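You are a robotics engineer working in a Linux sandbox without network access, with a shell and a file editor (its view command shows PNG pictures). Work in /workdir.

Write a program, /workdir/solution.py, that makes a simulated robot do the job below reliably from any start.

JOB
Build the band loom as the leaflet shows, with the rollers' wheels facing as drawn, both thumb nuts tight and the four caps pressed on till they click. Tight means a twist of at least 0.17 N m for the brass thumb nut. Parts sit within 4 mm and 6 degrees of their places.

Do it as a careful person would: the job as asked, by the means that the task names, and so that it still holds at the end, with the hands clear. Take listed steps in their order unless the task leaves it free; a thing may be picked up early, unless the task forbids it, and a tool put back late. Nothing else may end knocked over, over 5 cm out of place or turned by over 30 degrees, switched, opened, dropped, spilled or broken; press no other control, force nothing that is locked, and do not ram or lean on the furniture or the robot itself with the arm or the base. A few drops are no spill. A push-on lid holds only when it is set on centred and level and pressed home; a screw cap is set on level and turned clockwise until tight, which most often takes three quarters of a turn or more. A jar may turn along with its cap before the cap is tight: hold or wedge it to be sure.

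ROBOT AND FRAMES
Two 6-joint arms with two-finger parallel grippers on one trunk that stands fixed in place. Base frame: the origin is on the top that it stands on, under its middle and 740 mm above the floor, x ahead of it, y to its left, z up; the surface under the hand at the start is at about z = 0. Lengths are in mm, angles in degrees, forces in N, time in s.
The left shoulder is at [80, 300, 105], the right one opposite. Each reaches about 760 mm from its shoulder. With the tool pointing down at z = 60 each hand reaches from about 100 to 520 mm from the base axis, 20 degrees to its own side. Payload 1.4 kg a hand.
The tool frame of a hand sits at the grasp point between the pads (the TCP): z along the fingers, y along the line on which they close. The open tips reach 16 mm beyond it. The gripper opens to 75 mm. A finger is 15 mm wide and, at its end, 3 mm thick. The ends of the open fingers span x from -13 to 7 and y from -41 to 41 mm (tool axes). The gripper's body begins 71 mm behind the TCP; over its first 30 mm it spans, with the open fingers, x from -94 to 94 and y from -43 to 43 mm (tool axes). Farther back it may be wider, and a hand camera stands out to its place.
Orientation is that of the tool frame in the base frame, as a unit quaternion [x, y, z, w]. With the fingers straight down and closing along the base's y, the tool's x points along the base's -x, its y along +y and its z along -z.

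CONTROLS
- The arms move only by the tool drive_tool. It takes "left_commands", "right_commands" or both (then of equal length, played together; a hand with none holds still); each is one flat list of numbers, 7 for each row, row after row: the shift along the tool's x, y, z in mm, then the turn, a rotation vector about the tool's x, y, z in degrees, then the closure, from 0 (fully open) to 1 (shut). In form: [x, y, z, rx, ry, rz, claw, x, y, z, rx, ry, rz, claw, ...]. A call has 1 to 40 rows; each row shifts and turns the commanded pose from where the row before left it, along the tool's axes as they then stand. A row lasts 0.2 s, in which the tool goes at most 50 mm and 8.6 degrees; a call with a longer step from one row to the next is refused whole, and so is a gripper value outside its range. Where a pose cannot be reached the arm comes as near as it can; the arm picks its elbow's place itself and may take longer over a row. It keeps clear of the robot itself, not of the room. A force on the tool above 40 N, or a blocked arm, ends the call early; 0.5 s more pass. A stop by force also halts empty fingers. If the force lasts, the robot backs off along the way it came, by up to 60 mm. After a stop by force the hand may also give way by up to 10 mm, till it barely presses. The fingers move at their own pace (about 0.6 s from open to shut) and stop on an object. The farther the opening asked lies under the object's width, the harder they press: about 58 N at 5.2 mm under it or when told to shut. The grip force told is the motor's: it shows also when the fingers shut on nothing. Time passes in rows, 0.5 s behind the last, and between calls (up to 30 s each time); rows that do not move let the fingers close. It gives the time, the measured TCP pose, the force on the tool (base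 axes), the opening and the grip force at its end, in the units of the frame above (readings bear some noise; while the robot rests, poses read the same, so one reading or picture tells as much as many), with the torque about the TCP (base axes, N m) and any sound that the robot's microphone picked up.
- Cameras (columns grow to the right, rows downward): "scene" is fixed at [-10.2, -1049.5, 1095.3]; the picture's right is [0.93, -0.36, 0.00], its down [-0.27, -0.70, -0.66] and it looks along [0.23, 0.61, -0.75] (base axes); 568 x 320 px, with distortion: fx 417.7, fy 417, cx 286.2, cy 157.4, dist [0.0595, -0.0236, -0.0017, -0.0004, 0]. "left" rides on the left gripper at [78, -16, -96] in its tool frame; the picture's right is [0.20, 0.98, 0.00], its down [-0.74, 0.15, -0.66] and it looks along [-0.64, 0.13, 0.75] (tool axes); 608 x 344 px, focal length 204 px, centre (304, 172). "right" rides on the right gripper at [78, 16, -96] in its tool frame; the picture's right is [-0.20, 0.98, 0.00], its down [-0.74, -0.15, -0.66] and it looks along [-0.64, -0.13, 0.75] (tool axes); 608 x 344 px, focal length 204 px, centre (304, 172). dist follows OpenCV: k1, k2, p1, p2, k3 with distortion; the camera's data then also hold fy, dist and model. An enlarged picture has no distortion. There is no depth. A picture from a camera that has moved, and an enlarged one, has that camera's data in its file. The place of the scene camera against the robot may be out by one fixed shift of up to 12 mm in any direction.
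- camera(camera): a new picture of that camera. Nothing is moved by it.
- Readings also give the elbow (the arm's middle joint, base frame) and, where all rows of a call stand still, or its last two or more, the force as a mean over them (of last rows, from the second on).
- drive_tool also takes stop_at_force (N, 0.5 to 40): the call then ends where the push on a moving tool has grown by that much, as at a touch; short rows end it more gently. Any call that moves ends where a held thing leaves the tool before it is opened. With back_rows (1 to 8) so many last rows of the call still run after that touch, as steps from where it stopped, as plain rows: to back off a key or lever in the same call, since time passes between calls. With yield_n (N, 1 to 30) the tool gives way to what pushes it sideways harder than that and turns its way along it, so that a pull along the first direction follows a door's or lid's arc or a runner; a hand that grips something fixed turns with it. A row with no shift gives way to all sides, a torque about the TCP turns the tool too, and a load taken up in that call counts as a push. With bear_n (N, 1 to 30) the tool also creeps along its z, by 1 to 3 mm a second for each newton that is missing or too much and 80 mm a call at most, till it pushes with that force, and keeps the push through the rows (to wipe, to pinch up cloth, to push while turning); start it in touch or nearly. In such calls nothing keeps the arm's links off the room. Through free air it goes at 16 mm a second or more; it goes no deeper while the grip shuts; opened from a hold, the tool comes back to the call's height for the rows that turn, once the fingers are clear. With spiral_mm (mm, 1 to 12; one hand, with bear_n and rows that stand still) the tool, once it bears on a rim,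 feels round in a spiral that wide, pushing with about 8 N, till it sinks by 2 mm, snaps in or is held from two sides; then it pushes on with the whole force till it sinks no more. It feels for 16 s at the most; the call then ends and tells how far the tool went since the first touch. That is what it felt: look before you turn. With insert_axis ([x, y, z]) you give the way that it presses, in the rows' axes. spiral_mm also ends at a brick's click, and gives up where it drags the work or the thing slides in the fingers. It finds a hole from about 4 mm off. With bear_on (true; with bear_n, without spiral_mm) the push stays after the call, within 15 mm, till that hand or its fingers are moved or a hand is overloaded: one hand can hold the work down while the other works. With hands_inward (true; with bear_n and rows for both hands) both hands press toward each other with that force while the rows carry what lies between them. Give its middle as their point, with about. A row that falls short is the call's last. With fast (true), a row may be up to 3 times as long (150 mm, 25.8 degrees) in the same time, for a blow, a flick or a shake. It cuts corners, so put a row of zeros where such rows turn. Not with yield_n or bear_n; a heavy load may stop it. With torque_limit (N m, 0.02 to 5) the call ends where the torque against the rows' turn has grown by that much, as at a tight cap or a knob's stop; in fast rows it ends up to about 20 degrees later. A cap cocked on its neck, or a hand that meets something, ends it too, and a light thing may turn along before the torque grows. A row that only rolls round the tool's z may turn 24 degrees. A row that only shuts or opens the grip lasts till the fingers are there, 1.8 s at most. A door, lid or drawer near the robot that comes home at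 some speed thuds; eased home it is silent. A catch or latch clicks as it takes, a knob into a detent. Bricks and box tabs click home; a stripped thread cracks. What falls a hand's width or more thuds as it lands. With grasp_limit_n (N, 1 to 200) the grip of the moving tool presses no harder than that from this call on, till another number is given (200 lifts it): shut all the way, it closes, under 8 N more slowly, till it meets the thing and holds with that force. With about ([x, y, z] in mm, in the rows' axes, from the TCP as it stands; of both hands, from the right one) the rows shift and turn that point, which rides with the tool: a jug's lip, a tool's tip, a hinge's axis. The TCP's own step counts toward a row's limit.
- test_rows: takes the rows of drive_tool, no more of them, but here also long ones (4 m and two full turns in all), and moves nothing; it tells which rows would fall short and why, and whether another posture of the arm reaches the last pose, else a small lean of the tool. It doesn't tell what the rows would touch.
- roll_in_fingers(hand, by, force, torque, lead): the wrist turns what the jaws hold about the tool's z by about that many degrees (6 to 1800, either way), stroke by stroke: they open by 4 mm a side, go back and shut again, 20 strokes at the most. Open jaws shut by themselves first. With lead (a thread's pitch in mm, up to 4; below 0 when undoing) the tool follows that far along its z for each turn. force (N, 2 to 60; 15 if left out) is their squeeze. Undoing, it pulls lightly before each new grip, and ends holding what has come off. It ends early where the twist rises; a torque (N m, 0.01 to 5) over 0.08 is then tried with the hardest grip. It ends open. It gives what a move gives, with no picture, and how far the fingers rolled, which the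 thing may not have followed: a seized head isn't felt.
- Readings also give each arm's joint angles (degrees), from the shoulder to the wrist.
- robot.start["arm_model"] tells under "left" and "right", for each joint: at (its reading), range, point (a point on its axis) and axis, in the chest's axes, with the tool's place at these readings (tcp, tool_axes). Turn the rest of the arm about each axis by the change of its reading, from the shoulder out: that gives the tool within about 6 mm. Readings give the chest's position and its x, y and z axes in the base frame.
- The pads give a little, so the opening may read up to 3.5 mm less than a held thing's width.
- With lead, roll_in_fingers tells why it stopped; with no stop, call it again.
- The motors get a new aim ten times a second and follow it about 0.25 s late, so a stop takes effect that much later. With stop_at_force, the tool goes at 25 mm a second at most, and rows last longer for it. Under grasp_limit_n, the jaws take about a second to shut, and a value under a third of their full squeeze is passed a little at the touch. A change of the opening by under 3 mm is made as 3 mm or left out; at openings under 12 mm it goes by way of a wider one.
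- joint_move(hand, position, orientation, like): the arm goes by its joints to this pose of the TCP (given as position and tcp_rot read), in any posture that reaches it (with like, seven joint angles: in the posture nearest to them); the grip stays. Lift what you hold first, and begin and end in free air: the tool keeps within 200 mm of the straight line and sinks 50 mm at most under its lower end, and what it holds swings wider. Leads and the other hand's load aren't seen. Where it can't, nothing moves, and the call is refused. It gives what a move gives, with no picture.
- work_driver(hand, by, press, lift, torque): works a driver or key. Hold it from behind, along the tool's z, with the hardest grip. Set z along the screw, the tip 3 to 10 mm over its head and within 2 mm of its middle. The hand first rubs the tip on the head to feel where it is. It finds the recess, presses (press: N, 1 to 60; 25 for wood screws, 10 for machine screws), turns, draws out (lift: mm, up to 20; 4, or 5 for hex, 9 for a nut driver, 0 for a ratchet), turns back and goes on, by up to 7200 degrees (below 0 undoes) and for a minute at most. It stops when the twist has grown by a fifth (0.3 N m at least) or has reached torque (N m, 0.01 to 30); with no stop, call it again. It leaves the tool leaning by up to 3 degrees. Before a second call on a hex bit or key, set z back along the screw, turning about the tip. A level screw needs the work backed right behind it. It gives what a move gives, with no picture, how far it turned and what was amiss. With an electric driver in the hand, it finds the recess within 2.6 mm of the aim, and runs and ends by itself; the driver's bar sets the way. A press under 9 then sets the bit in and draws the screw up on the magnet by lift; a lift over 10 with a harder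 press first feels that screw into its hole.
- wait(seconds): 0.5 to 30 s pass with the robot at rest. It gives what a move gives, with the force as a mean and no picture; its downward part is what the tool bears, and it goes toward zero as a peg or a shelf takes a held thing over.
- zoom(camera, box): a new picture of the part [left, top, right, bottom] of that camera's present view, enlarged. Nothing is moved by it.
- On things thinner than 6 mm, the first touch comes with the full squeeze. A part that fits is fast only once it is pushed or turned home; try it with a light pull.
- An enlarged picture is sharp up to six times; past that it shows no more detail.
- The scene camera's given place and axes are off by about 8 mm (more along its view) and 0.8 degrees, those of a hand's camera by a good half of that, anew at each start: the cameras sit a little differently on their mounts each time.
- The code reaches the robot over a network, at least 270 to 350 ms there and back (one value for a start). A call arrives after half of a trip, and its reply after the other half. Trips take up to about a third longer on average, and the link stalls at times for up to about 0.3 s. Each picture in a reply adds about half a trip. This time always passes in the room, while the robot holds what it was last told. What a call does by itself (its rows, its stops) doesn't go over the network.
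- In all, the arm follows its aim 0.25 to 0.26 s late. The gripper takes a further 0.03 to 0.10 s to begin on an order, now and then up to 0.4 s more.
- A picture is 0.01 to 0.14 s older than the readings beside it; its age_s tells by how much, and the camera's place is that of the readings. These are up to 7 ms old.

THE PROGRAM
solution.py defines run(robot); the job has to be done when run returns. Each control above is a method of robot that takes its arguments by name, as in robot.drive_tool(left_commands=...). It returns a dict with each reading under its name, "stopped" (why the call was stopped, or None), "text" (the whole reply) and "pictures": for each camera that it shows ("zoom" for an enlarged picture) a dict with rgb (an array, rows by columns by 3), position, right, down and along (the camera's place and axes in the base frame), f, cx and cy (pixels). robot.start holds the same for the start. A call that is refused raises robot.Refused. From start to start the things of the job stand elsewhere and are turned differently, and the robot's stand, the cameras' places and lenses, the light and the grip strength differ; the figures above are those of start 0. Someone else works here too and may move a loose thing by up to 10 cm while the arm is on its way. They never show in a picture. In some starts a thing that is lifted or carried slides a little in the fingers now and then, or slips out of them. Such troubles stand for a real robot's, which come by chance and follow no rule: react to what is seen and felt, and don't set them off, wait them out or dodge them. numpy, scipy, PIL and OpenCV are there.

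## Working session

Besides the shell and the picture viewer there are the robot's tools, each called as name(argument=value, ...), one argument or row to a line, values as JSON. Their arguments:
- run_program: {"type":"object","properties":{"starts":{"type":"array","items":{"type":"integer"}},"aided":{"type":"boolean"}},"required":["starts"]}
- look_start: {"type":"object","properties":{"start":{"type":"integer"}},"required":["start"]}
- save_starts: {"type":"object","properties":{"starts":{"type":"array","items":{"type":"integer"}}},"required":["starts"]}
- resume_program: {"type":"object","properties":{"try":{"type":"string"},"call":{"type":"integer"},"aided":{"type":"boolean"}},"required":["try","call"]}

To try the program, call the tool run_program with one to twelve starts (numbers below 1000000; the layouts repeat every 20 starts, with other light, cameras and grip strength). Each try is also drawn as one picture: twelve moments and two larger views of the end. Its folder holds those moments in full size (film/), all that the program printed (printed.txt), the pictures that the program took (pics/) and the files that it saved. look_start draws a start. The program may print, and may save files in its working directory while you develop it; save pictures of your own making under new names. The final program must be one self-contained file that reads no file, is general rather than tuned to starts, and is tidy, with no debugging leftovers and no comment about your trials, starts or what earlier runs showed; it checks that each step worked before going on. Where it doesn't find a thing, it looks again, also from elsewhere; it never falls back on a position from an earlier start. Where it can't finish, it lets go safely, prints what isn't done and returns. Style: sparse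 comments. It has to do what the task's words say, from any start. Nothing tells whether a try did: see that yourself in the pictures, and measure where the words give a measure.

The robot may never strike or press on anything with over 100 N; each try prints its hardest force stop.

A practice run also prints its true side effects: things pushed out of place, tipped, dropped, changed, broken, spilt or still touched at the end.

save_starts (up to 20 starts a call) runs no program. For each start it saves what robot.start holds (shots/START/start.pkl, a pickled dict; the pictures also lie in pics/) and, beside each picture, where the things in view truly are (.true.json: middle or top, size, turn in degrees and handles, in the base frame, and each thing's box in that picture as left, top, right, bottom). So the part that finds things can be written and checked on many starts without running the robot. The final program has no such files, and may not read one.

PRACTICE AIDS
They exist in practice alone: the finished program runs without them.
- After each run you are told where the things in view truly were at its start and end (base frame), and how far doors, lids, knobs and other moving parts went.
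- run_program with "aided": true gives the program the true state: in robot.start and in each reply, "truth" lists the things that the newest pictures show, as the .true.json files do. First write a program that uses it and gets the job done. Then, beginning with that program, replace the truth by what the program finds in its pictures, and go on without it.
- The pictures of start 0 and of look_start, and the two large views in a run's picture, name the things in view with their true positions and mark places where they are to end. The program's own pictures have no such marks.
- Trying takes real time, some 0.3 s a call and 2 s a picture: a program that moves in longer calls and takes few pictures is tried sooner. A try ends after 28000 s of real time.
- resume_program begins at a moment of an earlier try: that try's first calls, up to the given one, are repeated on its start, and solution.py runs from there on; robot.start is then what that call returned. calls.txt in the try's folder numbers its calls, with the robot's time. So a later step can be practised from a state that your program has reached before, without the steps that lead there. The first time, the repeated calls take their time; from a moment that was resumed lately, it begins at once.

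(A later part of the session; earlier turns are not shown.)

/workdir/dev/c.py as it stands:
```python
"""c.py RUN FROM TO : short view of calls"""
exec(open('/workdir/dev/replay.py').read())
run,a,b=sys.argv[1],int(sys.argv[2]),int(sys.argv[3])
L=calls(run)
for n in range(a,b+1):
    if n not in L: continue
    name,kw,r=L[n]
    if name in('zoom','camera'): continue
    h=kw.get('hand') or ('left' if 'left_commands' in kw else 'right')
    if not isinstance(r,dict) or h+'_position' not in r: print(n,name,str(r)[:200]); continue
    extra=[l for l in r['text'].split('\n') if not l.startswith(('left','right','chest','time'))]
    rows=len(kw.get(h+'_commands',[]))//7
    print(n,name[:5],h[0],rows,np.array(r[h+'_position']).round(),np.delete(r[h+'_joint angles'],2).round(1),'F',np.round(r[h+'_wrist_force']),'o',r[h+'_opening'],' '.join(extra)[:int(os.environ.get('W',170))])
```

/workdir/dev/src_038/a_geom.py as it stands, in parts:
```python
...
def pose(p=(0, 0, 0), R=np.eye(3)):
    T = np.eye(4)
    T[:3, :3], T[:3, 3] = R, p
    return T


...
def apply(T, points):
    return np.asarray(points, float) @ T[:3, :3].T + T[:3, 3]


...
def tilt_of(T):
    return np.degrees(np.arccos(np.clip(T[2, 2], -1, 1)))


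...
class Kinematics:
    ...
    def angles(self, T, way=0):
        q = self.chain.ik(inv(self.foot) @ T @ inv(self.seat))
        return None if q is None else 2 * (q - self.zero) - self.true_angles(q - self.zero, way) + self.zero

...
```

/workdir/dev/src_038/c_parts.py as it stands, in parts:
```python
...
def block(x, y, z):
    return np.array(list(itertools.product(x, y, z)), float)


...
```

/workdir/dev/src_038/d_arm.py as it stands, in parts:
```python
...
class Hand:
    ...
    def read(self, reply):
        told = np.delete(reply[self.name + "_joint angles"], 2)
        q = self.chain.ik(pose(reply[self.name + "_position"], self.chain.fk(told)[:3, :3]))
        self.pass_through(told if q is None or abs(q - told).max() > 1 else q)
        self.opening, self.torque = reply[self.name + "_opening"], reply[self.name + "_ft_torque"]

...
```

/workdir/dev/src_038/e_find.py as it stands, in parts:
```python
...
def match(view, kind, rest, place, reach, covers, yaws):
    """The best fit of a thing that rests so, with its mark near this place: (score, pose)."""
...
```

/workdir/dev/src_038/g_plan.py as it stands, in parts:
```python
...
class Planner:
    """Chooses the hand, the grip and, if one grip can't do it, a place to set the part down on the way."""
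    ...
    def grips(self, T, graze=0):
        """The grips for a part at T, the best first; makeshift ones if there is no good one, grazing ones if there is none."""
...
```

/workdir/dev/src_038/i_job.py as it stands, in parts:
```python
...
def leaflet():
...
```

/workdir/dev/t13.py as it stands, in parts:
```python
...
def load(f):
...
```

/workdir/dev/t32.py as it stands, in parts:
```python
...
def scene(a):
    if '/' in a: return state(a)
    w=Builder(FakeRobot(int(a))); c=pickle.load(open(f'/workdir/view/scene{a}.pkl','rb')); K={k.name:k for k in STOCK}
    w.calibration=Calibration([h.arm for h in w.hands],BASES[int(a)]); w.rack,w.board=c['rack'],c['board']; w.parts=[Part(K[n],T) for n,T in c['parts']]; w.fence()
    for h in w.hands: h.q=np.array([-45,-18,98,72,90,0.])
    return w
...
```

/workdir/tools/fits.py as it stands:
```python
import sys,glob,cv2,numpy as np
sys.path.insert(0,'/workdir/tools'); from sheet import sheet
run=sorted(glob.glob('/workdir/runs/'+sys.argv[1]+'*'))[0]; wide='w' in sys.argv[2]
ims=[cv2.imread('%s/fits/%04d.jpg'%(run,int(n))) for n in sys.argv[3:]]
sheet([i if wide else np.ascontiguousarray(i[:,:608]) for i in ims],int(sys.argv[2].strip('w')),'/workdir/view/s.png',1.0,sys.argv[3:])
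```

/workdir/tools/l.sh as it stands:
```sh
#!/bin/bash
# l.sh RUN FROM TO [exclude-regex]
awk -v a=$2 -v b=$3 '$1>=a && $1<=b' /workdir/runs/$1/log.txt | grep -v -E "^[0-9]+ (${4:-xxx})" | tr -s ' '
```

View /workdir/view/s.png

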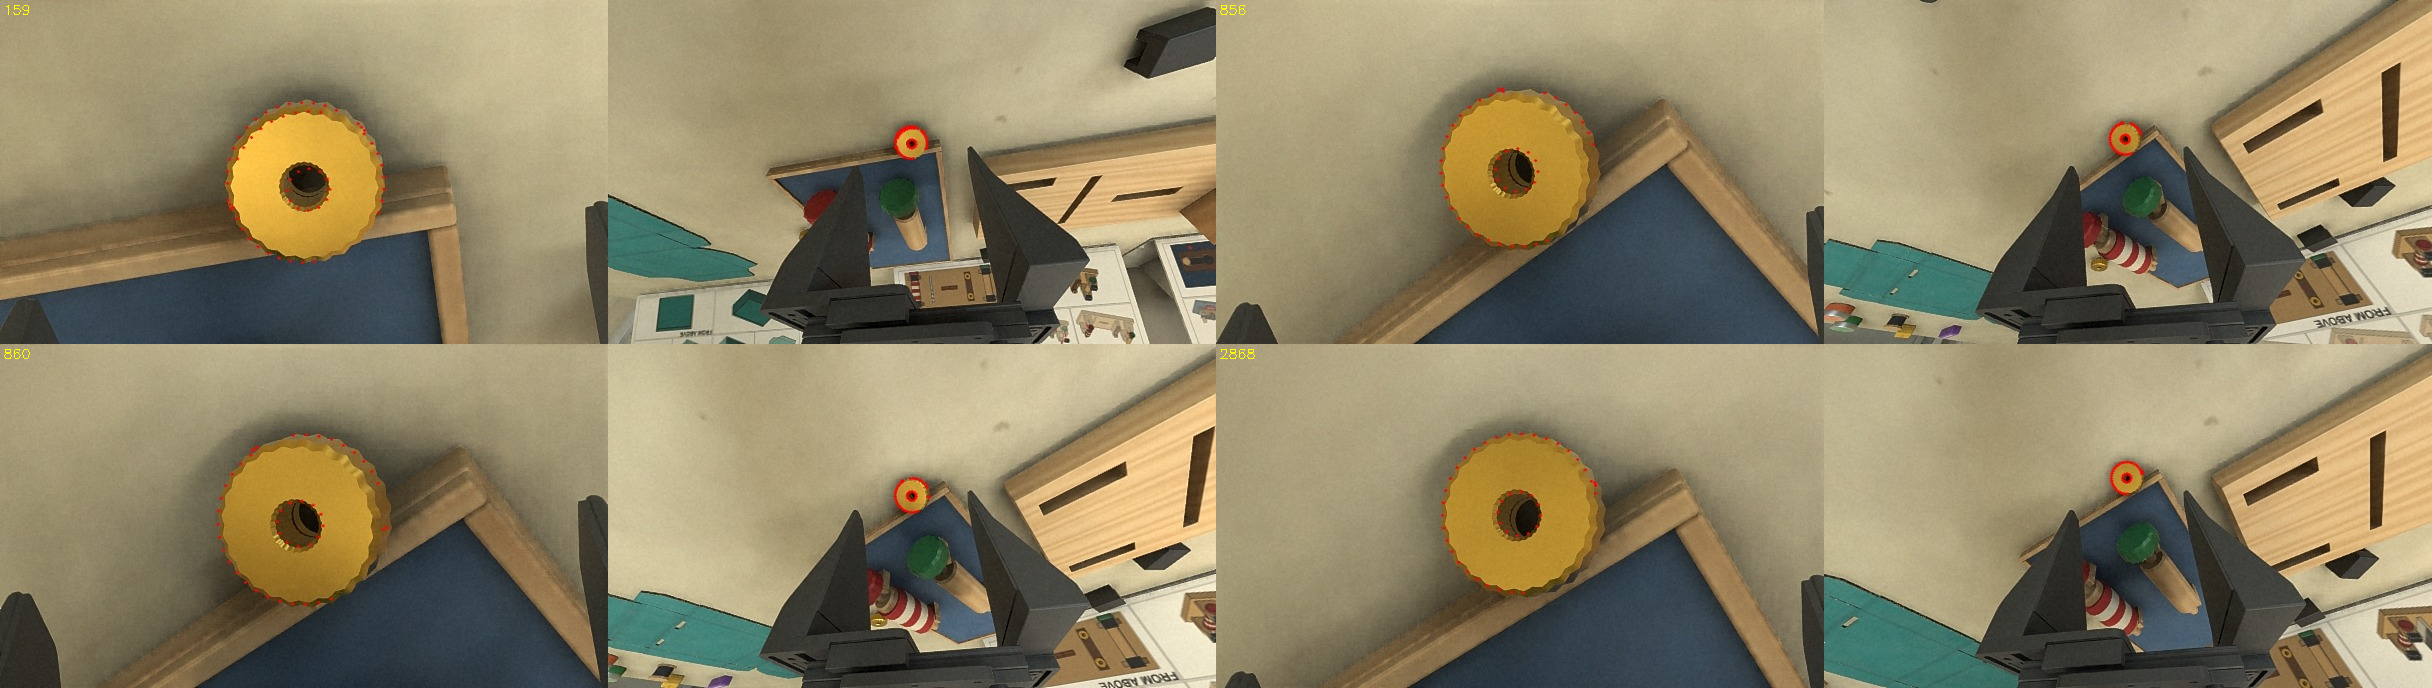

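```bash
cd /workdir; for r in runs/*_start4 runs/*_start24 runs/*_start44 runs/*_start64; do [ -f $r/log.txt ] && { echo $r; grep -E "plan nut|TROUBLE" $r/log.txt | head -6 | cut -c1-130; }; done 2>/dev/null | tail -50; ls shots | head -30 | tr '\n' ' '
```

```text
runs/011_start4
runs/033_start4
170 plan nut [ 229. -369.    5.] ('right', 'final', -9.8, 0, 25)
176 TROUBLE the nut lies otherwise than planned
206 plan nut [ 229. -370.    6.] ('right', 'final', -12.0, 4, 25)
222 TROUBLE stopped in row 1 (right hand): the force on the tool passed its limit at 40 N (the readings are from after the stop); 
256 plan nut [ 229. -370.    8.] None
256 plan nut [ 361. -543.    5.] ('right', 'final', 5.0, 0, 25)
runs/034_start4
170 plan nut [ 229. -369.    5.] ('right', 'final', -12.7, 24, 25)
176 TROUBLE the nut lies otherwise than planned
227 plan nut [ 229. -370.    5.] ('right', array([150.,   0.]), -16.8, 5, 25)
242 TROUBLE the fingers can't get round the nut
291 plan nut [ 229. -370.    6.] ('right', array([150.,   0.]), -17.5, 21, 25)
296 TROUBLE the nut lies otherwise than planned
runs/035_start24
147 plan nut [ 226. -369.    6.] ('right', 'final', -4.6, 8, 25)
153 TROUBLE the nut lies otherwise than planned
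161 plan nut [ 228. -371.    5.] ('right', array([150.,   0.]), -3.3, 28, 25)
193 plan nut [151.  -2.   6.] ('right', 'final', 5.0, 0, 25)
346 plan nut [ 358. -544.    5.] ('right', 'final', 5.0, 0, 25)
runs/038_start44
153 plan nut [ 227. -368.    6.] ('right', 'final', -3.3, 8, 25)
159 TROUBLE the nut lies otherwise than planned
852 plan nut [ 230. -369.    5.] ('right', array([150.,   0.]), -9.3, 26, 25)
870 TROUBLE the fingers can't get round the nut
1497 plan nut [ 229. -370.    5.] ('right', array([150.,   0.]), -9.4, 26, 25)
1515 TROUBLE the fingers can't get round the nut
runs/038_start64
132 plan nut [ 226. -368.    6.] ('right', 'final', -0.8, 8, 25)
137 TROUBLE the nut lies otherwise than planned
179 plan nut [ 227. -369.    7.] ('right', 'final', -5.6, 4, 25)
340 plan nut [ 359. -542.    6.] ('right', 'final', 5.0, 0, 25)
1403 TROUBLE the comb does not go in
1438 TROUBLE the comb is not seen in the fingers
0 1 10 11 12 13 14 15 16 17 18 19 2 3 4 5 6 7 8 9 
```

```bash
cd /workdir; tools/l.sh 038_start64 1270 1560 "sight|  sink" | cut -c1-170 | awk 'NR<8 || NR>95' | head -80
```

```text
1270 load 1.0 29 [ 6.21 0.06 7.33 -0.05 0.02 -0.05]
1270 off [-0.5 8.29 7.36 2.6 0.31 -0.29]
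1270 sunk 7.4 [0. 0. 0.] [8.27 0.33 0. ] [-1. -0.17 0. ]
1273 load 0.9 30 [-0.01 0.01 -0.01 0.03 0.01 -0.03]
1273 off [-0.07 2.91 8.14 0.92 0.21 -0.07]
1273 steer 8.16 miss 4.53
1276 load 0.93 28 [-4.62 -0.06 -5.03 0.29 -1.88 -0.31]
1375 sunk 17.4 [ 0.6 -1. 0. ] [ 7.09 -0.2 0. ] [-1. -0.51 0. ]
1378 load 0.94 71 [ 0.21 0. 0.17 0.04 -0.03 -0.01]
1378 off [-0.8 -2.38 23.34 0.58 0.17 -0.07]
1378 steer 23.33 miss 1.31
1382 load 0.9 42 [-0.18 -0.03 -0.04 0.02 -0.09 0.02]
1382 off [-0.5 5.58 18.12 2.54 0.3 -0.18]
1382 sunk 17.4 [-1.4 0.6 0. ] [5.52 0.33 0. ] [-1. -0.72 0. ]
1385 load 0.96 71 [ 0.18 0.04 -0.01 -0.14 0.25 0.03]
1385 off [ 0.58 -2.61 21.34 -0.58 0.07 0.05]
1385 steer 21.32 miss 1.33
1389 load 0.93 41 [-0.15 -0.02 -0.05 0.09 -0.14 0.03]
1389 off [-0.57 5.41 18.04 2.6 0.22 -0.58]
1389 sunk 17.4 [-1. -0.6 0. ] [5.33 0.42 0. ] [-1. -0.47 0. ]
1392 load 0.96 71 [ 0.13 0.07 0.05 -0.11 0.27 -0.04]
1392 off [ 0.26 -2.23 22.69 -0.26 -0.2 -0.1 ]
1392 steer 22.68 miss 1.03
1396 load 0.93 43 [-0.21 -0.07 -0.11 0.11 -0.24 -0. ]
1396 off [-0.39 3.69 18.06 2.48 0.08 -0.97]
1396 sunk 17.4 [-1. 1. 0.] [3.59 0.26 0. ] [-1. -0.79 0. ]
1399 load 0.96 71 [ 0.18 -0.01 0.11 0.03 -0.02 -0.02]
1399 off [-1.16 -3.65 22.96 0.43 0.01 -0.23]
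1399 steer 22.95 miss 1.97
1403 load 0.92 49 [-0.55 -0.03 -0.08 -0.03 -0.18 -0.11]
1403 off [-0.13 5.6 18.62 2.43 0.92 -0.25]
1403 sunk 17.4 [-1.8 -0.2 0. ] [ 5.51 -0.01 0. ] [-1. -0.33 0. ]
1403 TROUBLE the comb does not go in
1408 load 0.97 71 [ 0.59 0.03 0.18 -0.01 0.2 0.15]
1413 load 0.96 71 [ 0.25 0.04 0.07 0.02 0.11 -0.02]
1414 steer 4.89 miss 4.94
1415 down 3.25
1420 part comb 0.96 150 0.76 [ 2.23 -0.73 0.81 0.83 0.14 0.54]
1422 plan comb [155. 6. 40.] ('right', 'final', 11.2, 1, 8)
1426 part comb 0.99 98 0.73 [-1.54 -0.3 -0.9 -0.51 0.07 0.29]
1430 part comb 0.96 154 0.74 [-0.53 0.82 -0.98 -0.01 0.17 -0.04]
1434 settled (np.float64(0.21348815663658371), np.float64(0.177884408910304))
1435 shut 7.1 [-0.34 -0.01 0.1 0.11 -0.16 0.12]
1438 load 0.54 78 [-5.7 0.07 0.1 0.11 1.43 0.15]
1438 TROUBLE the comb is not seen in the fingers
1443 load 0.56 82 [-1.26 0.08 -0.47 -0. 0.4 0.06]
1461 detect comb [(0.42, array([332., 153., 46.])), (0.4, array([ 555., -104., 41.])), (0.38, array([ 583., -108., 6.])), (0.33, array([ 271., -182., 64.]))]
1461 comb comb [(0.56, array([168., -63., 39.]), 1), (0.55, array([167., -61., 36.]), 2), (0.45, array([169., -75., 41.]), 8), (0.4, array([269., 24., 39.]), 4)]
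1463 detect comb []
1463 comb comb []
1475 detect comb [(0.35, array([ 319., -186., 63.])), (0.33, array([ 379., -147., 63.])), (0.32, array([256., 144., 47.])), (0.31, array([ 271., -140., 63.])), (0.3, arra
1475 comb comb [(0.61, array([166., -63., 40.]), 1), (0.48, array([167., -63., 39.]), 0), (0.35, array([263., 61., 41.]), 1), (0.26, array([346., 39., 4.]), 90)]
1477 detect comb []
1477 comb comb []
1489 detect comb [(0.33, array([ 321., -267., 66.]))]
1489 comb comb [(0.54, array([ -7., -231., 3.]), 89), (0.49, array([ -6., -246., 4.]), 89), (0.46, array([ -8., -367., 3.]), 89), (0.42, array([ -7., -349., 4.]), 89)]
1504 detect comb [(0.39, array([397., 255., 37.])), (0.31, array([ 497., -282., 5.])), (0.31, array([ 471., -273., 40.]))]
1504 comb comb [(0.57, array([222., -84., 5.]), 100), (0.3, array([ 162., -116., 39.]), 10), (0.28, array([ 252., -300., 40.]), 7), (0.24, array([296., 68., 39.]), 3)]
1504 TROUBLE the comb is lost
1514 detect comb [(0.31, array([ 58., -441., 5.])), (0.3, array([ 66., -388., 38.]))]
1514 comb comb [(0.47, array([110., -38., 5.]), 101), (0.4, array([167., -63., 40.]), 1), (0.37, array([168., -69., 44.]), 4), (0.35, array([287., 56., 41.]), 8)]
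1516 detect comb []
1516 comb comb []
1528 detect comb [(0.39, array([ 428., -242., 40.])), (0.38, array([495., -51., 4.])), (0.33, array([453., -40., 39.])), (0.32, array([ 487., -276., 6.])), (0.31, array([
1528 comb comb [(0.89, array([167., -63., 38.]), 0), (0.38, array([399., 23., 63.]), 13), (0.35, array([383., 34., 30.]), 86), (0.34, array([395., -32., 61.]), 2)]
1532 inspect [0.37, 0.05]
1538 plan comb [167. -63. 38.] ('right', 'final', 10.7, 8, 8)
1542 part comb 0.98 153 0.83 [-0.19 -1.22 0.91 -0.14 0.01 0.27]
1546 part comb 0.99 154 0.84 [ 0.1 0.22 -0.1 -0.02 -0.08 0.02]
1550 settled (np.float64(0.6215589226738315), np.float64(0.22850845203679046))
1551 shut 7.1 [-0.36 0.27 0.12 0.19 0.05 0.01]
1554 load 0.92 84 [-2.36 0.12 1.19 0.13 -0.93 -0.11]
1559 load 0.93 86 [ 0.19 0.13 -0.29 -0.1 -0.23 -0.19]
1559 off [ 0.38 1.07 63.1 0.94 -0.55 -0.37]
```

```bash
cd /workdir; grep -n "plan comb" runs/038_start64/log.txt; tools/l.sh 038_start64 1180 1290 "sight" | cut -c1-150 | tail -52 | head -44; python3 dev/c.py 038_start64 1260 1275 | cut -c1-200
```

```text
633:1228 plan comb [434. 117.  47.] ('right', 'final', 2.9, 40, 8)
862:1422 plan comb [155.   6.  40.] ('right', 'final', 11.2, 1, 8)
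890:1538 plan comb [167. -63.  38.] ('right', 'final', 10.7, 8, 8)
1222 press 32 False
1223 press 35 True
1228 fitted cap 1.0 93 [ 136.13 -46.32 100.31 -0.07 -1.59 -179.43]
1228 DONE cap
1228 plan comb [434. 117. 47.] ('right', 'final', 2.9, 40, 8)
1232 part comb 1.0 75 0.76 [-2.62 -3.77 -2.2 -0.05 0.17 -0.33]
1236 part comb 1.0 74 0.73 [ 0.97 -0.21 -0.5 -0.04 -0.12 -0.15]
1242 settled (np.float64(1.0816610255356751), np.float64(0.12903071948353584))
1243 shut 7.1 [0.58 0.21 0.76 0.02 0.12 0.03]
1248 load 0.96 71 [-2.49 0.21 -0.59 -0.63 1.17 0.15]
1253 load 0.94 71 [-0.01 -0.08 -0.06 0.06 0.3 0.05]
1253 off [ 4.4 -2.18 60.55 -1.85 -0.49 0.37]
1256 load 0.96 71 [ 0.01 0.01 -0.12 0.02 0.1 0.14]
1256 off [ 1.8 -2.97 19.84 -0.96 -0.07 -0.15]
1256 steer 19.82 miss 4.26
1259 load 0.97 71 [-0.02 -0. -0.17 0.02 0.19 0.09]
1259 off [ 0.11 -0.46 23.14 -0.77 -0.02 -0.38]
1259 steer 23.14 miss 1.21
1260 sink 23.14 17.25 5.68
1261 sink 17.25 16.29 9.06
1263 load 0.94 32 [-0.16 -0.01 -0.07 0.14 -0.14 -0.06]
1263 off [-0.63 8.42 16.99 2.83 -0.18 -0.51]
1263 sunk 17.03 [0. 0. 0.] [8.36 0.42 0. ] [0. 0. 0.]
1266 load 0.96 70 [ 0.23 0.03 -0.04 0.08 -0.09 0.07]
1266 off [-0.89 -2.19 20.62 0.14 -0.76 0.34]
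1266 steer 20.61 miss 1.42
1267 sink 20.61 17.11 6.57
1268 sink 17.11 16.87 9.08
1270 load 1.0 29 [ 6.21 0.06 7.33 -0.05 0.02 -0.05]
1270 off [-0.5 8.29 7.36 2.6 0.31 -0.29]
1270 sunk 7.4 [0. 0. 0.] [8.27 0.33 0. ] [-1. -0.17 0. ]
1273 load 0.9 30 [-0.01 0.01 -0.01 0.03 0.01 -0.03]
1273 off [-0.07 2.91 8.14 0.92 0.21 -0.07]
1273 steer 8.16 miss 4.53
1274 sink 8.16 7.19 7.94
1276 load 0.93 28 [-4.62 -0.06 -5.03 0.29 -1.88 -0.31]
1276 off [-0.22 6.53 15.17 3.86 0.03 -0.33]
1276 sunk 15.19 [0. 0. 0.] [6.47 0.04 0. ] [-1. -0.27 0. ]
1279 load 0.95 73 [ 1.59 0.18 -0.34 0.34 0.89 0. ]
1279 off [-2.44 -5.77 20.63 -1.07 -0.19 0.25]
1279 steer 20.62 miss 5.55
1282 load 0.99 75 [ 0.25 0.15 -0.43 -0.02 0.28 -0.07]
1282 off [ 1.22 -4.45 19.88 -1.14 -0.03 0.2 ]
1282 steer 19.85 miss 4.03
1260 drive r 4 [ 315. -209.   70.] [ 25.9 -26.  144.1  22.  105.4  19.9] F [ 2. -0.  4.] o 7.1 
1261 drive r 3 [ 318. -209.   69.] [ 26.2 -26.  145.   20.2 106.   19.8] F [-0. -2.  4.] o 7.1 
1264 drive r 12 [ 308. -209.   74.] [ 26.3 -26.6 142.5  26.  105.1  19.8] F [0. 0. 2.] o 7.1 
1267 drive r 4 [ 316. -210.   70.] [ 25.5 -26.2 144.4  21.7 105.   19.7] F [-1.  1.  5.] o 7.1 
1268 drive r 2 [ 318. -210.   69.] [ 25.3 -26.2 145.   20.4 105.   19.5] F [-1.  1.  4.] o 7.1 
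1271 drive r 8 [ 313. -211.   71.] [ 25.2 -26.4 143.8  23.3 104.4  19.8] F [-0.  2. -1.] o 7.1 
1274 drive r 4 [ 316. -210.   70.] [ 25.3 -26.4 144.6  21.4 104.7  19.9] F [0. 1. 4.] o 7.1 
```

```bash
cd /workdir; python3 tools/fits.py 038_start64 2w 1378 1382 1420 1438
```

```text
(no output)
```

View /workdir/view/s.png

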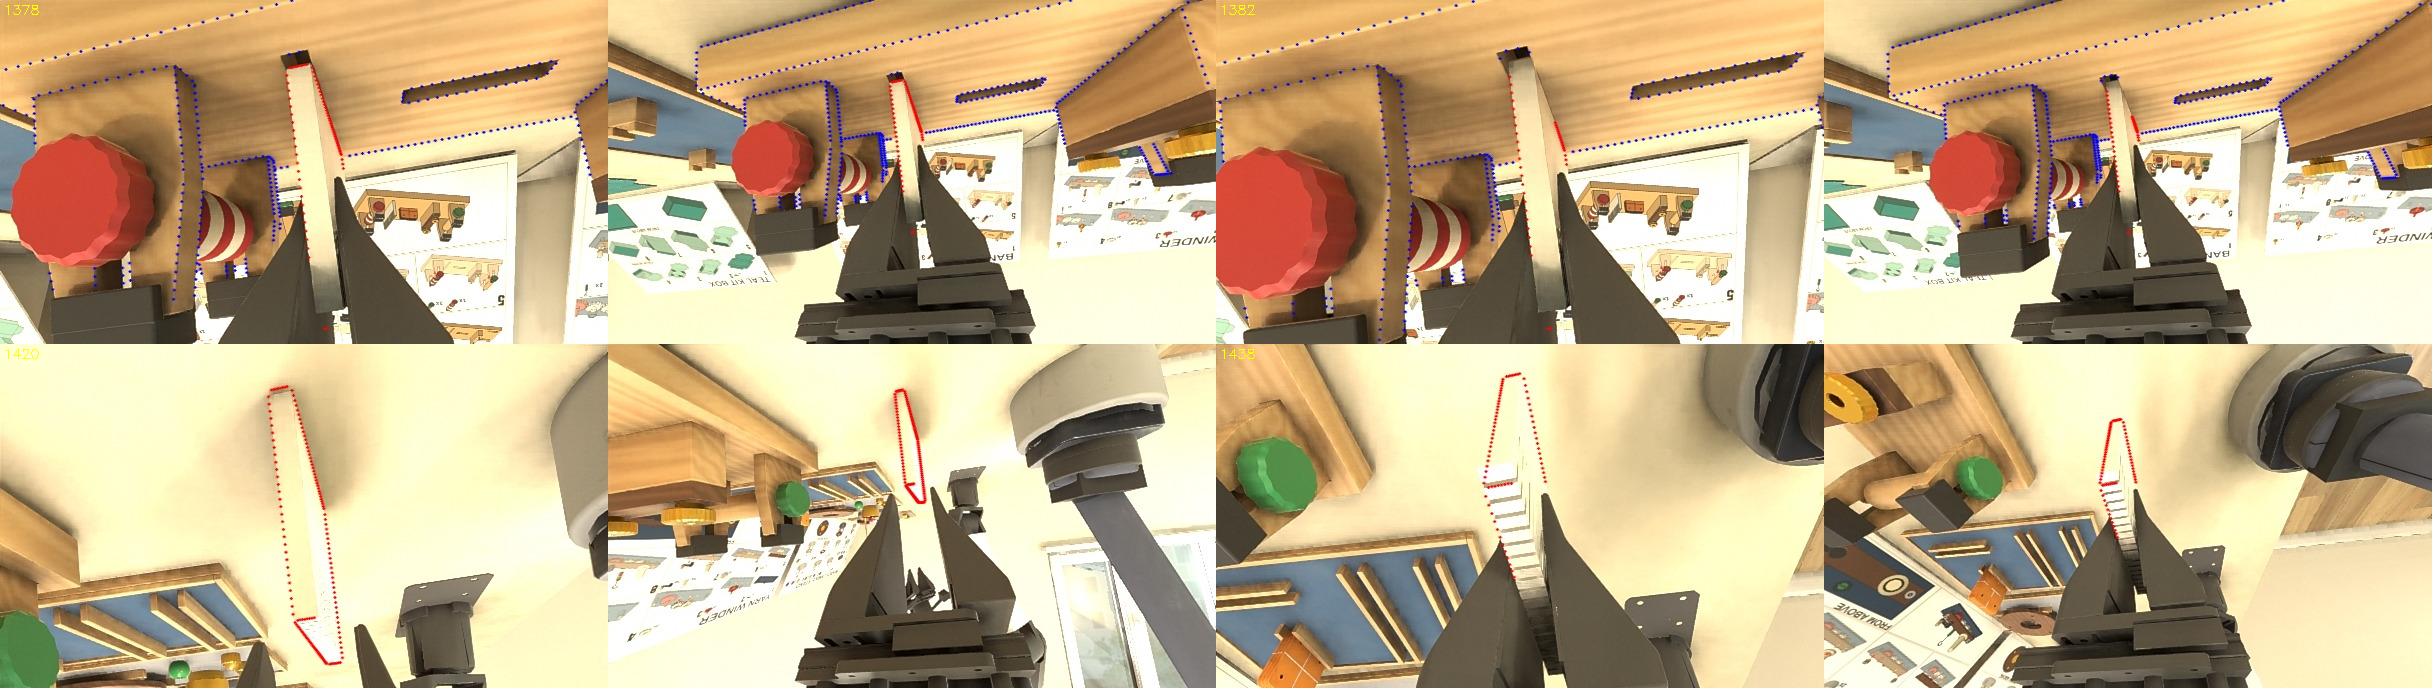

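```bash
cd /workdir; cat > dev/t60.py <<'E'
import glob,re,sys
kind=sys.argv[1]
for f in sorted(glob.glob('/workdir/runs/03[3-9]_*/log.txt')+glob.glob('/workdir/runs/04*/log.txt')):
    L=open(f).read().split('\n'); out=[];on=False;n=0
    for l in L:
        m=re.match(r'\d+ plan %s \[(.*?)\] (.*)'%kind,l)
        if m:
            if on: out.append('s%d'%n)
            on=True;n=0; out.append(re.sub(r"array|'|\s+|\.(?=\D)",'',m[2]).replace('right','R').replace('left','L').replace('final','F'))
        elif on and ' sunk ' in l: n+=1
        elif on and 'TROUBLE' in l: out.append('s%d !'%n+l.split('TROUBLE')[1][:30]); on=False
        elif on and 'DONE' in l: out.append('s%d'%n); on=False
    r=f.split('/')[-2]
    if out: print(r[:3],int(r.split('start')[1])%20,' '.join(out)[:230])
E
python3 dev/t60.py comb | sort -k2,2n -k1,1
```

```text
034 0 (R,F,4.4,40,8) s3
036 0 (R,F,3.9,32,8) s2
038 0 (R,F,4.4,40,8) s8
033 1 (R,F,3.0,40,8) s7
035 1 (R,F,3.3,40,8) s1
038 1 (R,F,3.3,40,8) s1
033 2 (R,F,5.9,32,8) s3
035 2 (R,F,6.2,32,8) s1
036 2 (R,F,6.2,32,8) s1
033 3 (R,F,6.5,32,8) s2
034 3 (R,F,6.1,32,8) s2
035 3 (R,F,5.6,32,8) s1
036 3 (R,F,6.3,32,8) s1
033 4 (R,F,3.0,40,8) s14
034 4 (R,F,2.9,40,8) s18
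035 4 (R,F,3.0,40,8) s2
038 4 (R,F,2.8,40,8) s1
038 4 (R,F,2.9,40,8) s20 ! the comb does not go in (R,F,11.2,1,8) s0 ! the comb is not seen in the f (R,F,10.7,8,8) s1
034 5 (L,F,10.6,16,8) s1
036 5 (L,F,10.6,16,8) s1
034 6 (L,F,2.5,48,8) s13 ! the comb does not go in (R,F,11.3,0,8) s1
035 6 (R,F,2.5,48,8) s21 ! the comb does not go in (R,F,11.2,0,8) s1
033 7 (R,F,7.0,24,8) s1
035 7 (R,F,7.0,24,8) s1
038 7 (R,F,7.0,24,8) s1
034 8 (R,F,7.7,16,8) s1
036 8 (R,F,7.7,16,8) s1
034 9 (L,F,2.9,48,8) s2
036 9 (L,F,3.2,48,8) s1
034 10 (R,F,7.5,24,8) s1
036 10 (R,F,7.4,24,8) s2
038 10 (R,F,7.2,24,8) s1
038 10 (R,F,7.5,24,8) s1
034 11 (L,F,2.4,48,8) s18
035 11 (L,F,2.5,48,8) s1
033 12 (L,F,2.5,48,8) s1
035 12 (L,F,2.5,48,8) s8
034 13 (L,F,2.1,48,8) s2
036 13 (L,F,2.5,48,8) s5
034 14 (L,F,8.9,24,8) s1
036 14 (L,F,9.3,24,8) s1
038 14 (L,F,7.7,24,8) s1
033 15 (R,F,5.4,8,8) s1
035 15 (R,F,5.3,8,8) s1
036 15 (R,F,5.1,8,8) s1
038 15 (R,F,5.5,8,8) s1
034 16 (R,F,3.8,40,8) s10
035 16 (R,F,3.8,40,8) s1
036 16 (R,F,3.8,40,8) s3
038 16 (R,F,3.8,40,8) s8
033 17 (R,F,4.0,40,8) s14
036 17 (R,F,4.1,32,8) s1
033 18 (L,F,7.4,32,8) s1
035 18 (L,F,6.9,32,8) s1
038 18 (L,F,7.1,32,8) s0 ! out of reach (R,F,11.3,0,8) s1
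033 19 (R,F,6.4,32,8) s6
035 19 (R,F,6.3,32,8) s2
038 19 (R,F,6.1,32,8) s1
```

```bash
cd /workdir; python3 - <<'E'
import json,glob
for f in glob.glob('shots/4/pics/*scene*.true.json')+glob.glob('shots/4/*scene*.true.json'):
    d=json.load(open(f))
    for t in (d if isinstance(d,list) else d.get('things',d)):
        s=json.dumps(t)
        if 'nut' in s or 'board' in s: print(s[:330])
E
sed -n 1,137p src/c_parts.py | grep -n -A14 "def nut_shape\|def tray_shape\|def gripper_points\|def gripper_shape"
```

```text
{"name": "brass thumb nut", "centre": [228.0, -368.0, 9.0], "size": [25.0, 25.0, 13.0], "yaw": 14.0, "tilt": 30, "foot_top_z": [-4.0, 22.0], "box": [311, 222, 319, 228]}
{"name": "brass thumb nut", "centre": [364.0, -538.0, 7.0], "size": [25.0, 25.0, 13.0], "yaw": -86.0, "tilt": 0, "foot_top_z": [0.0, 13.0], "box": [369, 234, 375, 241]}
{"name": "grey parts board", "centre": [382.0, 380.0, 9.0], "size": [190.0, 290.0, 18.0], "yaw": -90.0, "tilt": 0, "foot_top_z": [0.0, 18.0], "box": [208, 86, 278, 131]}
23:def tray_shape(width):
24-    x, y = width / 2, 145
25-    shape = Shape(6.0).prism(rectangle(2 * x, 2 * y), 0, 14, convex=False).opening(rectangle(2 * x - 8, 2 * y - 8), 14)
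26-    shape.solid(block((4 - x, x - 4), (4 - y, y - 4), (0, TRAY_FLOOR)))
27-    for s in (1, -1):
28-        shape.solid(block((s * x - 4 * s, s * x), (-y, y), (0, 14))).solid(block((-x, x), (s * y - 4 * s, s * y), (0, 14)))
29-    return shape
30-
31-
32-def rails_shape():
33-    shape = Shape()
34-    for x, y, dx, dy in ((0, -104, 71, 12), (0, -39, 71, 12), (-35, 61, 36, 12), (49, 71, 10, 50)):
35-        shape.solid(block((x - dx, x + dx), (y - dy, y + dy), (0, 20)))
36-    return shape
37-
--
77:def nut_shape():
78-    shape = Shape(2.0).rod(12.65, -1.65, 6.5, bevel=0.4).rod(6.5, -6.5, -1.65, rims=(True, False))
79-    return shape.opening(circle(3.5, 12), 6.5)
80-
81-
82-def bar_shape():
83-    shape = Shape(2.5, 0.2).box(22, 100, -6, 6)
84-    for y, frame in itertools.product((-34, 34), (np.eye(3), DOWN)):
85-        shape.opening(circle(3.75, 12) + (0, y), 6, frame)
86-    return shape
87-
88-
89-def comb_shape():
90-    return Shape(2.5, 0.1, 8).box(8, 90, -39, 39)
91-
--
120:def gripper_shape(opening):
121-    shape = Shape().solid(block((-94, 8), (-43, 43), (-101, -68)))
122-    for s, k in itertools.product((1, -1), range(3)):
123-        shape.solid([(x, s * (opening / 2 + y), z) for z, back, thick in FINGER[k:k + 2] for x in (back, 6.5)
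124-                     for y in (0, thick)])
125-    return shape
126-
127-
128-@functools.lru_cache(200)
129:def gripper_points(opening):
130-    points = [block(np.linspace(-94, 10, 6), np.linspace(-45, 45, 5), (-71,)), block((-94, -44, 10), (-45, 0, 45), (-101,)),
131-              block((-94, -44, -6), (-38, 38), (-130, -160, -190)), block((72, 100), (-30, -10, 10, 30), (-92, -118)),
132-              block((15, 35, 55), (-14, 14), (-105,))]
133-    for z in (15, 8, 0, -10, -20, -31, -42, -54):
134-        back, thick = (np.interp(-z, -FINGER[:, 0], FINGER[:, k]) for k in (1, 2))
135-        ys = np.outer((1, -1), (opening / 2, opening / 2 + thick)).ravel()
136-        points.append(block(np.linspace(back, 7, 2 + int(-back / 9)), ys, (z,)))
137-    return np.concatenate(points)
```

```bash
cd /workdir; cat dev/why.py; cat dev/t32.py | head -70; cat dev/rt.py
```

```text
"""why.py run/cN kind : why grips fail for the first loose part of that kind"""
exec(open('/workdir/dev/t32.py').read().split("if __name__")[0])
import collections
w=scene(sys.argv[1]); step=[s for s in leaflet() if s.kind.name.startswith(sys.argv[2])][0]
for part in [p for p in w.parts if p.kind is step.kind and p.goal is None and (len(sys.argv)<4 or abs(p.pose[0,3]-float(sys.argv[3]))<2)]:
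    print(part.pose[:3,3],yaw_of(part.pose),tilt_of(part.pose))
    pl=Planner(w,part,step); T=part.pose; bottom=apply(T,part.kind.shape.corners())[:,2].min()
    for cost,G,width,askew in [v for k in ((0,4),*MAKESHIFTS.get(part.kind,())) for v in tool_poses(part.kind,T,bottom,*k)]:
        for hand in w.hands:
            g=Grip(hand,part.kind,G,width,askew); tool=T@g.approach; O=pl.obstacles[hand]; at=hand.arm.angles(tool); m=hand.chain.margin(at)
            if m<0: continue
            up=hand.chain.margin(hand.arm.angles(shifted(tool,24*Z))); bef=hand.arm.angles(hand.leaning(backed(tool,g.stand_off)))
            P=gripper_points(round(g.opening)); tips=P[:,2]>5
            print(' ',hand.name,width,'tilt %.0f'%(180-tilt_of(tool)),at.round(),'m %.0f %.0f %.0f'%(m,up,hand.chain.margin(bef)),'room %.1f %.1f %.1f'%(O.clearance(hand,at,P[~tips]),O.clearance(hand,at,P[tips]),O.clearance(hand,bef,gripper_points(75)) if bef is not None else -9),'%.1f'%pl.ease(g,T@g.approach@inv(G)),g.askew and pl.swings_free(g,T))
"""kinematic dry run of the whole job on recorded layouts: t32.py scenes... (N = cached scene, run/cN = checkpoint); SEED env perturbs the arms"""
exec(open('/workdir/dev/replay.py').read())
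class FakeRobot:
    def __init__(s,st): s.start=pickle.load(open(f'/workdir/shots/{st}/start.pkl','rb'))
def scene(a):
    if '/' in a: return state(a)
    w=Builder(FakeRobot(int(a))); c=pickle.load(open(f'/workdir/view/scene{a}.pkl','rb')); K={k.name:k for k in STOCK}
    w.calibration=Calibration([h.arm for h in w.hands],BASES[int(a)]); w.rack,w.board=c['rack'],c['board']; w.parts=[Part(K[n],T) for n,T in c['parts']]; w.fence()
    for h in w.hands: h.q=np.array([-45,-18,98,72,90,0.])
    return w
BASES=pickle.load(open('/workdir/view/bases.pkl','rb'))
def travel(self,hand,q,opening=None):
    points=gripper_points(round(max(hand.opening,opening or 0)))
    if hand.load: c=apply(hand.in_tool,hand.load.kind.shape.corners()); points=np.r_[points,c,c-hand.slide()*hand.tool[2,:3]]
    try: p=self.obstacles(hand).route(hand,hand.q,q,points); self.s+='~'*(len(p)==5)
    except Trouble: self.s+='[NOWAY]'
    hand.q=q
Builder.travel=travel
Hand.reaches=lambda self,path: max(q[2] for q in path)<149
def dry(w,tag):
    t0=time.time(); o=[]
    w.steps=leaflet()
    def pick(part,grip): w.latest=part; o.append('early%s%s'%(tuple(part.pose[:2,3].round().astype(int).tolist()),grip.hand.name[0]))
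    def set_down(hand,T): w.latest.pose=T
    w.pick,w.set_down=pick,set_down
    for step in w.steps:
        if step is w.steps[3]: w.make_room()
        w.s=step.kind.name[:3]+':'; done=False
        for _ in range(4):
            for part in sorted([p for p in w.parts if p.kind is step.kind and p.goal is None],key=lambda p:(p is not step.part,apply(inv(w.base),p.pose[:3,3])[0])):
                pl=Planner(w,part,step); grip,T,final=pl.choose(pl.grips(part.pose))
                if grip: break
            else:
                w.s+='NONE'+str([tuple(p.pose[:2,3].round().astype(int).tolist()) for p in w.parts if p.kind is step.kind and p.goal is None]); break
            hand=grip.hand; step.part=part; w.s+='%s%d%s'%(hand.name[0].upper(),round(180-tilt_of(grip.pose)),'w' if grip.width!=HOLDS[step.kind][0][2] else '')
            try:
                w.park(w.hands[hand is w.left]); w.travel(hand,hand.angles(backed(part.pose@grip.approach,grip.stand_off)),75); w.s+="s"*grip.askew+("%s"%hand.q.round().astype(int).tolist() if hand.q[2]>128 and os.environ.get("Q") else "")
                hand.q=hand.angles(part.pose@grip.approach); hand.load,hand.in_tool,hand.opening=part,inv(grip.pose),grip.width; hand.q=hand.angles(shifted(hand.tool,(40+hand.slide())*Z))
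                w.travel(hand,hand.angles(shifted(T@grip.pose,((step.entry if final else 5)+max(25,12+hand.slide()))*Z)))
                hand.q=hand.angles(backed(T@grip.pose,grip.stand_off))
            except Trouble as e: w.s+='[%s]'%e
            hand.load,hand.opening,part.pose=None,grip.opening,T
            if final: break
            w.s+='>'
        if step.kind is NUT: g,span,_=pl.turning_grip(w.hands); w.s+='(%s%d)'%(g.hand.name[0],span)
        part.goal=step.goal; o.append(w.s)
    print(tag,'%.0fs'%(time.time()-t0),' '.join(o),flush=True)
if __name__=='__main__':
  for a in sys.argv[1:]:
    w=scene(a)
    if os.environ.get('SEED'):
        r=np.random.default_rng([int(os.environ['SEED']),sum(map(ord,a))])
        for h in w.hands: h.arm.set(r.normal(size=30)*0.8)
    dry(w,a)
# runtime helpers for dev solutions
import sys,os,glob,pickle,time,types,copyreg; sys.path.insert(0,'/workdir/dev')
import devlog, numpy as np, cv2
np.set_printoptions(precision=2,suppress=True,linewidth=170)
def srcdir():
    import json,re
    m=re.search(r'_start(\d+)',os.getcwd()); alt=json.load(open('/workdir/dev/alt.json')) if os.path.exists('/workdir/dev/alt.json') else {}
    return os.environ.get('SRC') or alt.get(m[1] if m else '','/workdir/src')
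def source(names=None):
    return '\n\n'.join(open(f).read() for f in sorted(glob.glob(srcdir()+'/*.py')) if names is None or os.path.basename(f)[0] in names)
_log=[None,0,None]
def log(*a,show=None):
    if _log[0] is None: _log[0]=open('log.txt','w')
    n=_log[2].n if _log[2] else 0
    if a[0]=='checkpoint' and len(a)>2: return checkpoint(a[1],'c%d'%n,steps=a[2])
    if a[0]=='TROUBLE': print(n,end=' ')
    print(n,*[round(float(v),2) if isinstance(v,(float,np.floating)) else v for v in a],file=_log[0],flush=True)
    if show:
        view,fit=show; os.makedirs('fits',exist_ok=True); name='fits/%04d.jpg'%n
        if _log[1] is None or _log[1]==0 or _log[1][0] is not view: _log[1]=(view,[np.ascontiguousarray(p.rgb[:,:,::-1]).astype('u1') for p in view.pictures],0)
        for p,im in zip(view.pictures,_log[1][1]):
            e=fit.shape.seen_from(inv(fit.pose)[:3,3]); P=apply(fit.pose,e[:,0]); ok=P[:,2]>10
            if fit.hidden and len(P): ok&=~fit.hidden(P)
            for u,v in p.project(P[ok]):
                if abs(u)<1e4 and abs(v)<1e4: cv2.circle(im,(int(round(u*16)),int(round(v*16))),13,(255,0,0) if len(fit.shape.solids)>=len(BASE.solids) and np.ptp(fit.shape.corners()[:,0])>300 else (0,0,255),-1,cv2.LINE_AA,4)
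        cv2.imwrite(name,np.hstack([cv2.resize(i,(608,344)) for i in _log[1][1]]),[1,92])
built=types.ModuleType('built'); sys.modules['built']=built; built.log=log
exec(compile(source(),'built','exec'),built.__dict__)
globals().update({k:v for k,v in built.__dict__.items() if not k.startswith('__')})
def _kind(name): return {k.name:k for k in STOCK}[name]
_kind.__module__='built'; _kind.__qualname__='_kind'; built._kind=_kind
copyreg.pickle(Kind,lambda k:(_kind,(k.name,)))
def wrap_robot(robot,first=0):
    _log[2]=devlog.Logged(robot,first); return _log[2]
def checkpoint(job,name,**extra):
    r=job.left.robot; views=job.views; job.views=[]
    for h in job.hands: h.robot=None
    pickle.dump((r.n,job,extra),open(name+'.pkl','wb'))
    for h in job.hands: h.robot=r
    job.views=views
def restore(robot,path):
    n,job,extra=pickle.load(open('/workdir/runs/'+path+'.pkl','rb')); r=wrap_robot(robot,n)
    for h in job.hands: h.robot=r
    patch(job); job.steps=extra['steps']; [setattr(s,'tried',getattr(s,'tried',[])) for s in job.steps]
    return r,job,extra
def off(hand,T): return untwist(inv(T@hand.in_tool)@hand.tool@hand.in_tool)
def spiral(hand,n=15,mm=3):
    try: hand.send([hand.cmd]*3,bear_n=n,spiral_mm=mm,insert_axis=(hand.tool[:3,:3].T@-Z).round(4).tolist())
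    except Stopped as e: log('stopped',e)
    log('  text',[l for l in hand.text.split('\n') if not l.startswith(('left','right_','right j','chest'))])
    hand.synced=False
def wiggle(hand,T,depth,radius,rows=16,per=8,yaw=0):
    cmds=[hand.arm.angles(shifted(T,np.r_[radius*min(1,(k+1)/4,(rows-1-k)/4)*circle(1,per)[k%per],-depth])@pose(R=rot(T[2,:3],yaw*np.sin(k*1.3)*(k<rows-2)))) for k in range(rows)]
    hand.send(hand.rows([hand.cmd,cmds[0]],12)+cmds[1:])

def go(robot): built.run(wrap_robot(robot))
def go_on(robot,path,trouble=False):
    robot,w,e=restore(robot,path)
    try:
        if trouble: w.step=[s for s in e['steps'] if not s.done][0]; w.recover(Trouble(''))
        w.build()
    except Trouble as t: print('Stopped',t)
    w.finish()

def patch(w):
    if not hasattr(w,'room'): w.room=np.zeros((0,3))
    if not hasattr(w,'latest'): w.latest=None
    for p in w.parts:
        if not hasattr(p,'tried'): p.tried=[]
    return w
```

```bash
cd /workdir; cat > dev/t61.py <<'E'
exec(open('/workdir/dev/t32.py').read().split("if __name__")[0])
for a in sys.argv[1:]:
    w=scene(a); step=leaflet()[1]
    part=[p for p in w.parts if p.kind is NUT and abs(p.pose[0,3]-228)<10][0]; part.tried=[]
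    T=part.pose; B=inv(w.board)@T
    print(a,T[:3,3].round(1),'tilt',tilt_of(T).round(),'in board',B[:3,3].round(1),B[:3,2].round(2))
    pl=Planner(w,part,step)
    for g in pl.grips(T)[:6]:
        tool=T@g.approach; q=g.hand.arm.angles(tool); Bt=inv(w.board)@tool
        tips=[apply(Bt,block((-6,7),(s*(g.opening/2+1.5),),(15.5,))).round(0).tolist() for s in (1,-1)]
        print('  %.1f'%g.merit,g.hand.name,q.round(),'y',Bt[:3,1].round(2),'off',(g.pose[:3,3]).round(1),tips)
E
python3 dev/t61.py 038_start44/c159 038_start44/c870 038_start64/c137 035_start24/c153
```

```text
038_start44/c159 [ 229.6 -369.4    5. ] tilt 26.0 in board [ -55.8 -151.8    5. ] [-0.19 -0.4   0.9 ]
  -8.9 right [-26.  -5. 133.  52.  87.   4.] y [-0.88  0.48  0.02] off [ 4.6 -2.6 13.4] [[[-73.0, -137.0, 4.0], [-79.0, -148.0, 4.0]], [[-34.0, -158.0, 3.0], [-40.0, -170.0, 3.0]]]
  -12.0 right [-25. -13. 139.  46.  87.   5.] y [-0.88  0.48  0.02] off [ 3.2 -1.9 14. ] [[[-73.0, -137.0, 5.0], [-79.0, -148.0, 3.0]], [[-34.0, -158.0, 4.0], [-40.0, -169.0, 2.0]]]
  -12.7 right [-25. -22. 146.  41.  88.   5.] y [-0.88  0.48  0.02] off [ 1.8 -1.  14.4] [[[-72.0, -136.0, 6.0], [-78.0, -147.0, 3.0]], [[-34.0, -158.0, 5.0], [-40.0, -168.0, 1.0]]]
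  -14.1 right [-13. -25. 148.  40.  96. -13.] y [-0.98  0.02 -0.2 ] off [ 1.6  0.  14.5] [[[-77.0, -146.0, 1.0], [-77.0, -158.0, -2.0]], [[-34.0, -147.0, 10.0], [-34.0, -159.0, 6.0]]]
  -14.2 right [-26.   4. 127.  57.  86.   3.] y [-0.88  0.48  0.02] off [ 5.8 -3.4 12.5] [[[-73.0, -137.0, 4.0], [-79.0, -149.0, 5.0]], [[-34.0, -159.0, 2.0], [-41.0, -170.0, 4.0]]]
  -15.9 right [-18.  -4. 133.  52.  93.  -2.] y [-0.96  0.26 -0.09] off [ 8.4 -2.2 13.4] [[[-75.0, -138.0, 3.0], [-78.0, -151.0, 3.0]], [[-33.0, -150.0, 7.0], [-36.0, -162.0, 7.0]]]
038_start44/c870 [ 228.9 -369.9    4.8] tilt 26.0 in board [ -55.3 -152.6    4.8] [-0.17 -0.4   0.9 ]
  -5.9 right [-26.  -4. 132.  52.  86.   2.] y [-0.89  0.45  0.03] off [ 7.6 -4.4 13.4] [[[-71.0, -136.0, 6.0], [-77.0, -147.0, 6.0]], [[-32.0, -155.0, 4.0], [-38.0, -167.0, 4.0]]]
  -7.2 right [-13. -26. 149.  40.  94. -16.] y [-0.98 -0.01 -0.19] off [ 1.6  0.  14.5] [[[-77.0, -147.0, 1.0], [-76.0, -160.0, -2.0]], [[-34.0, -147.0, 10.0], [-33.0, -159.0, 6.0]]]
  -9.0 right [-26.   4. 126.  58.  86.   1.] y [-0.89  0.45  0.03] off [ 8.8 -5.1 12.6] [[[-72.0, -136.0, 5.0], [-77.0, -148.0, 7.0]], [[-32.0, -156.0, 4.0], [-38.0, -167.0, 5.0]]]
  -11.8 right [-14. -27. 149.  40.  94. -16.] y [-0.98 -0.01 -0.19] off [-1.9  0.  14.5] [[[-77.0, -150.0, -0.0], [-76.0, -163.0, -4.0]], [[-34.0, -150.0, 8.0], [-33.0, -162.0, 5.0]]]
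038_start64/c137 [ 227.4 -369.3    6.6] tilt 29.0 in board [ -56.4 -151.4    6.6] [ 0.01 -0.48  0.88]
  -7.8 right [-25. -22. 146.  42.  81. -25.] y [-1.   -0.02  0.  ] off [-1.4  0.  12.1] [[[-78.0, -149.0, 3.0], [-78.0, -161.0, -0.0]], [[-34.0, -148.0, 3.0], [-34.0, -160.0, -0.0]]]
035_start24/c153 [ 228.4 -370.7    4.8] tilt 28.0 in board [ -55.3 -150.2    4.8] [-0.16 -0.44  0.88]
  -2.8 right [-28.  -4. 133.  52.  84.   1.] y [-0.88  0.47  0.07] off [-2.8 -4.8 13.2] [[[-73.0, -136.0, 5.0], [-79.0, -147.0, 5.0]], [[-34.0, -156.0, 2.0], [-40.0, -168.0, 2.0]]]
```

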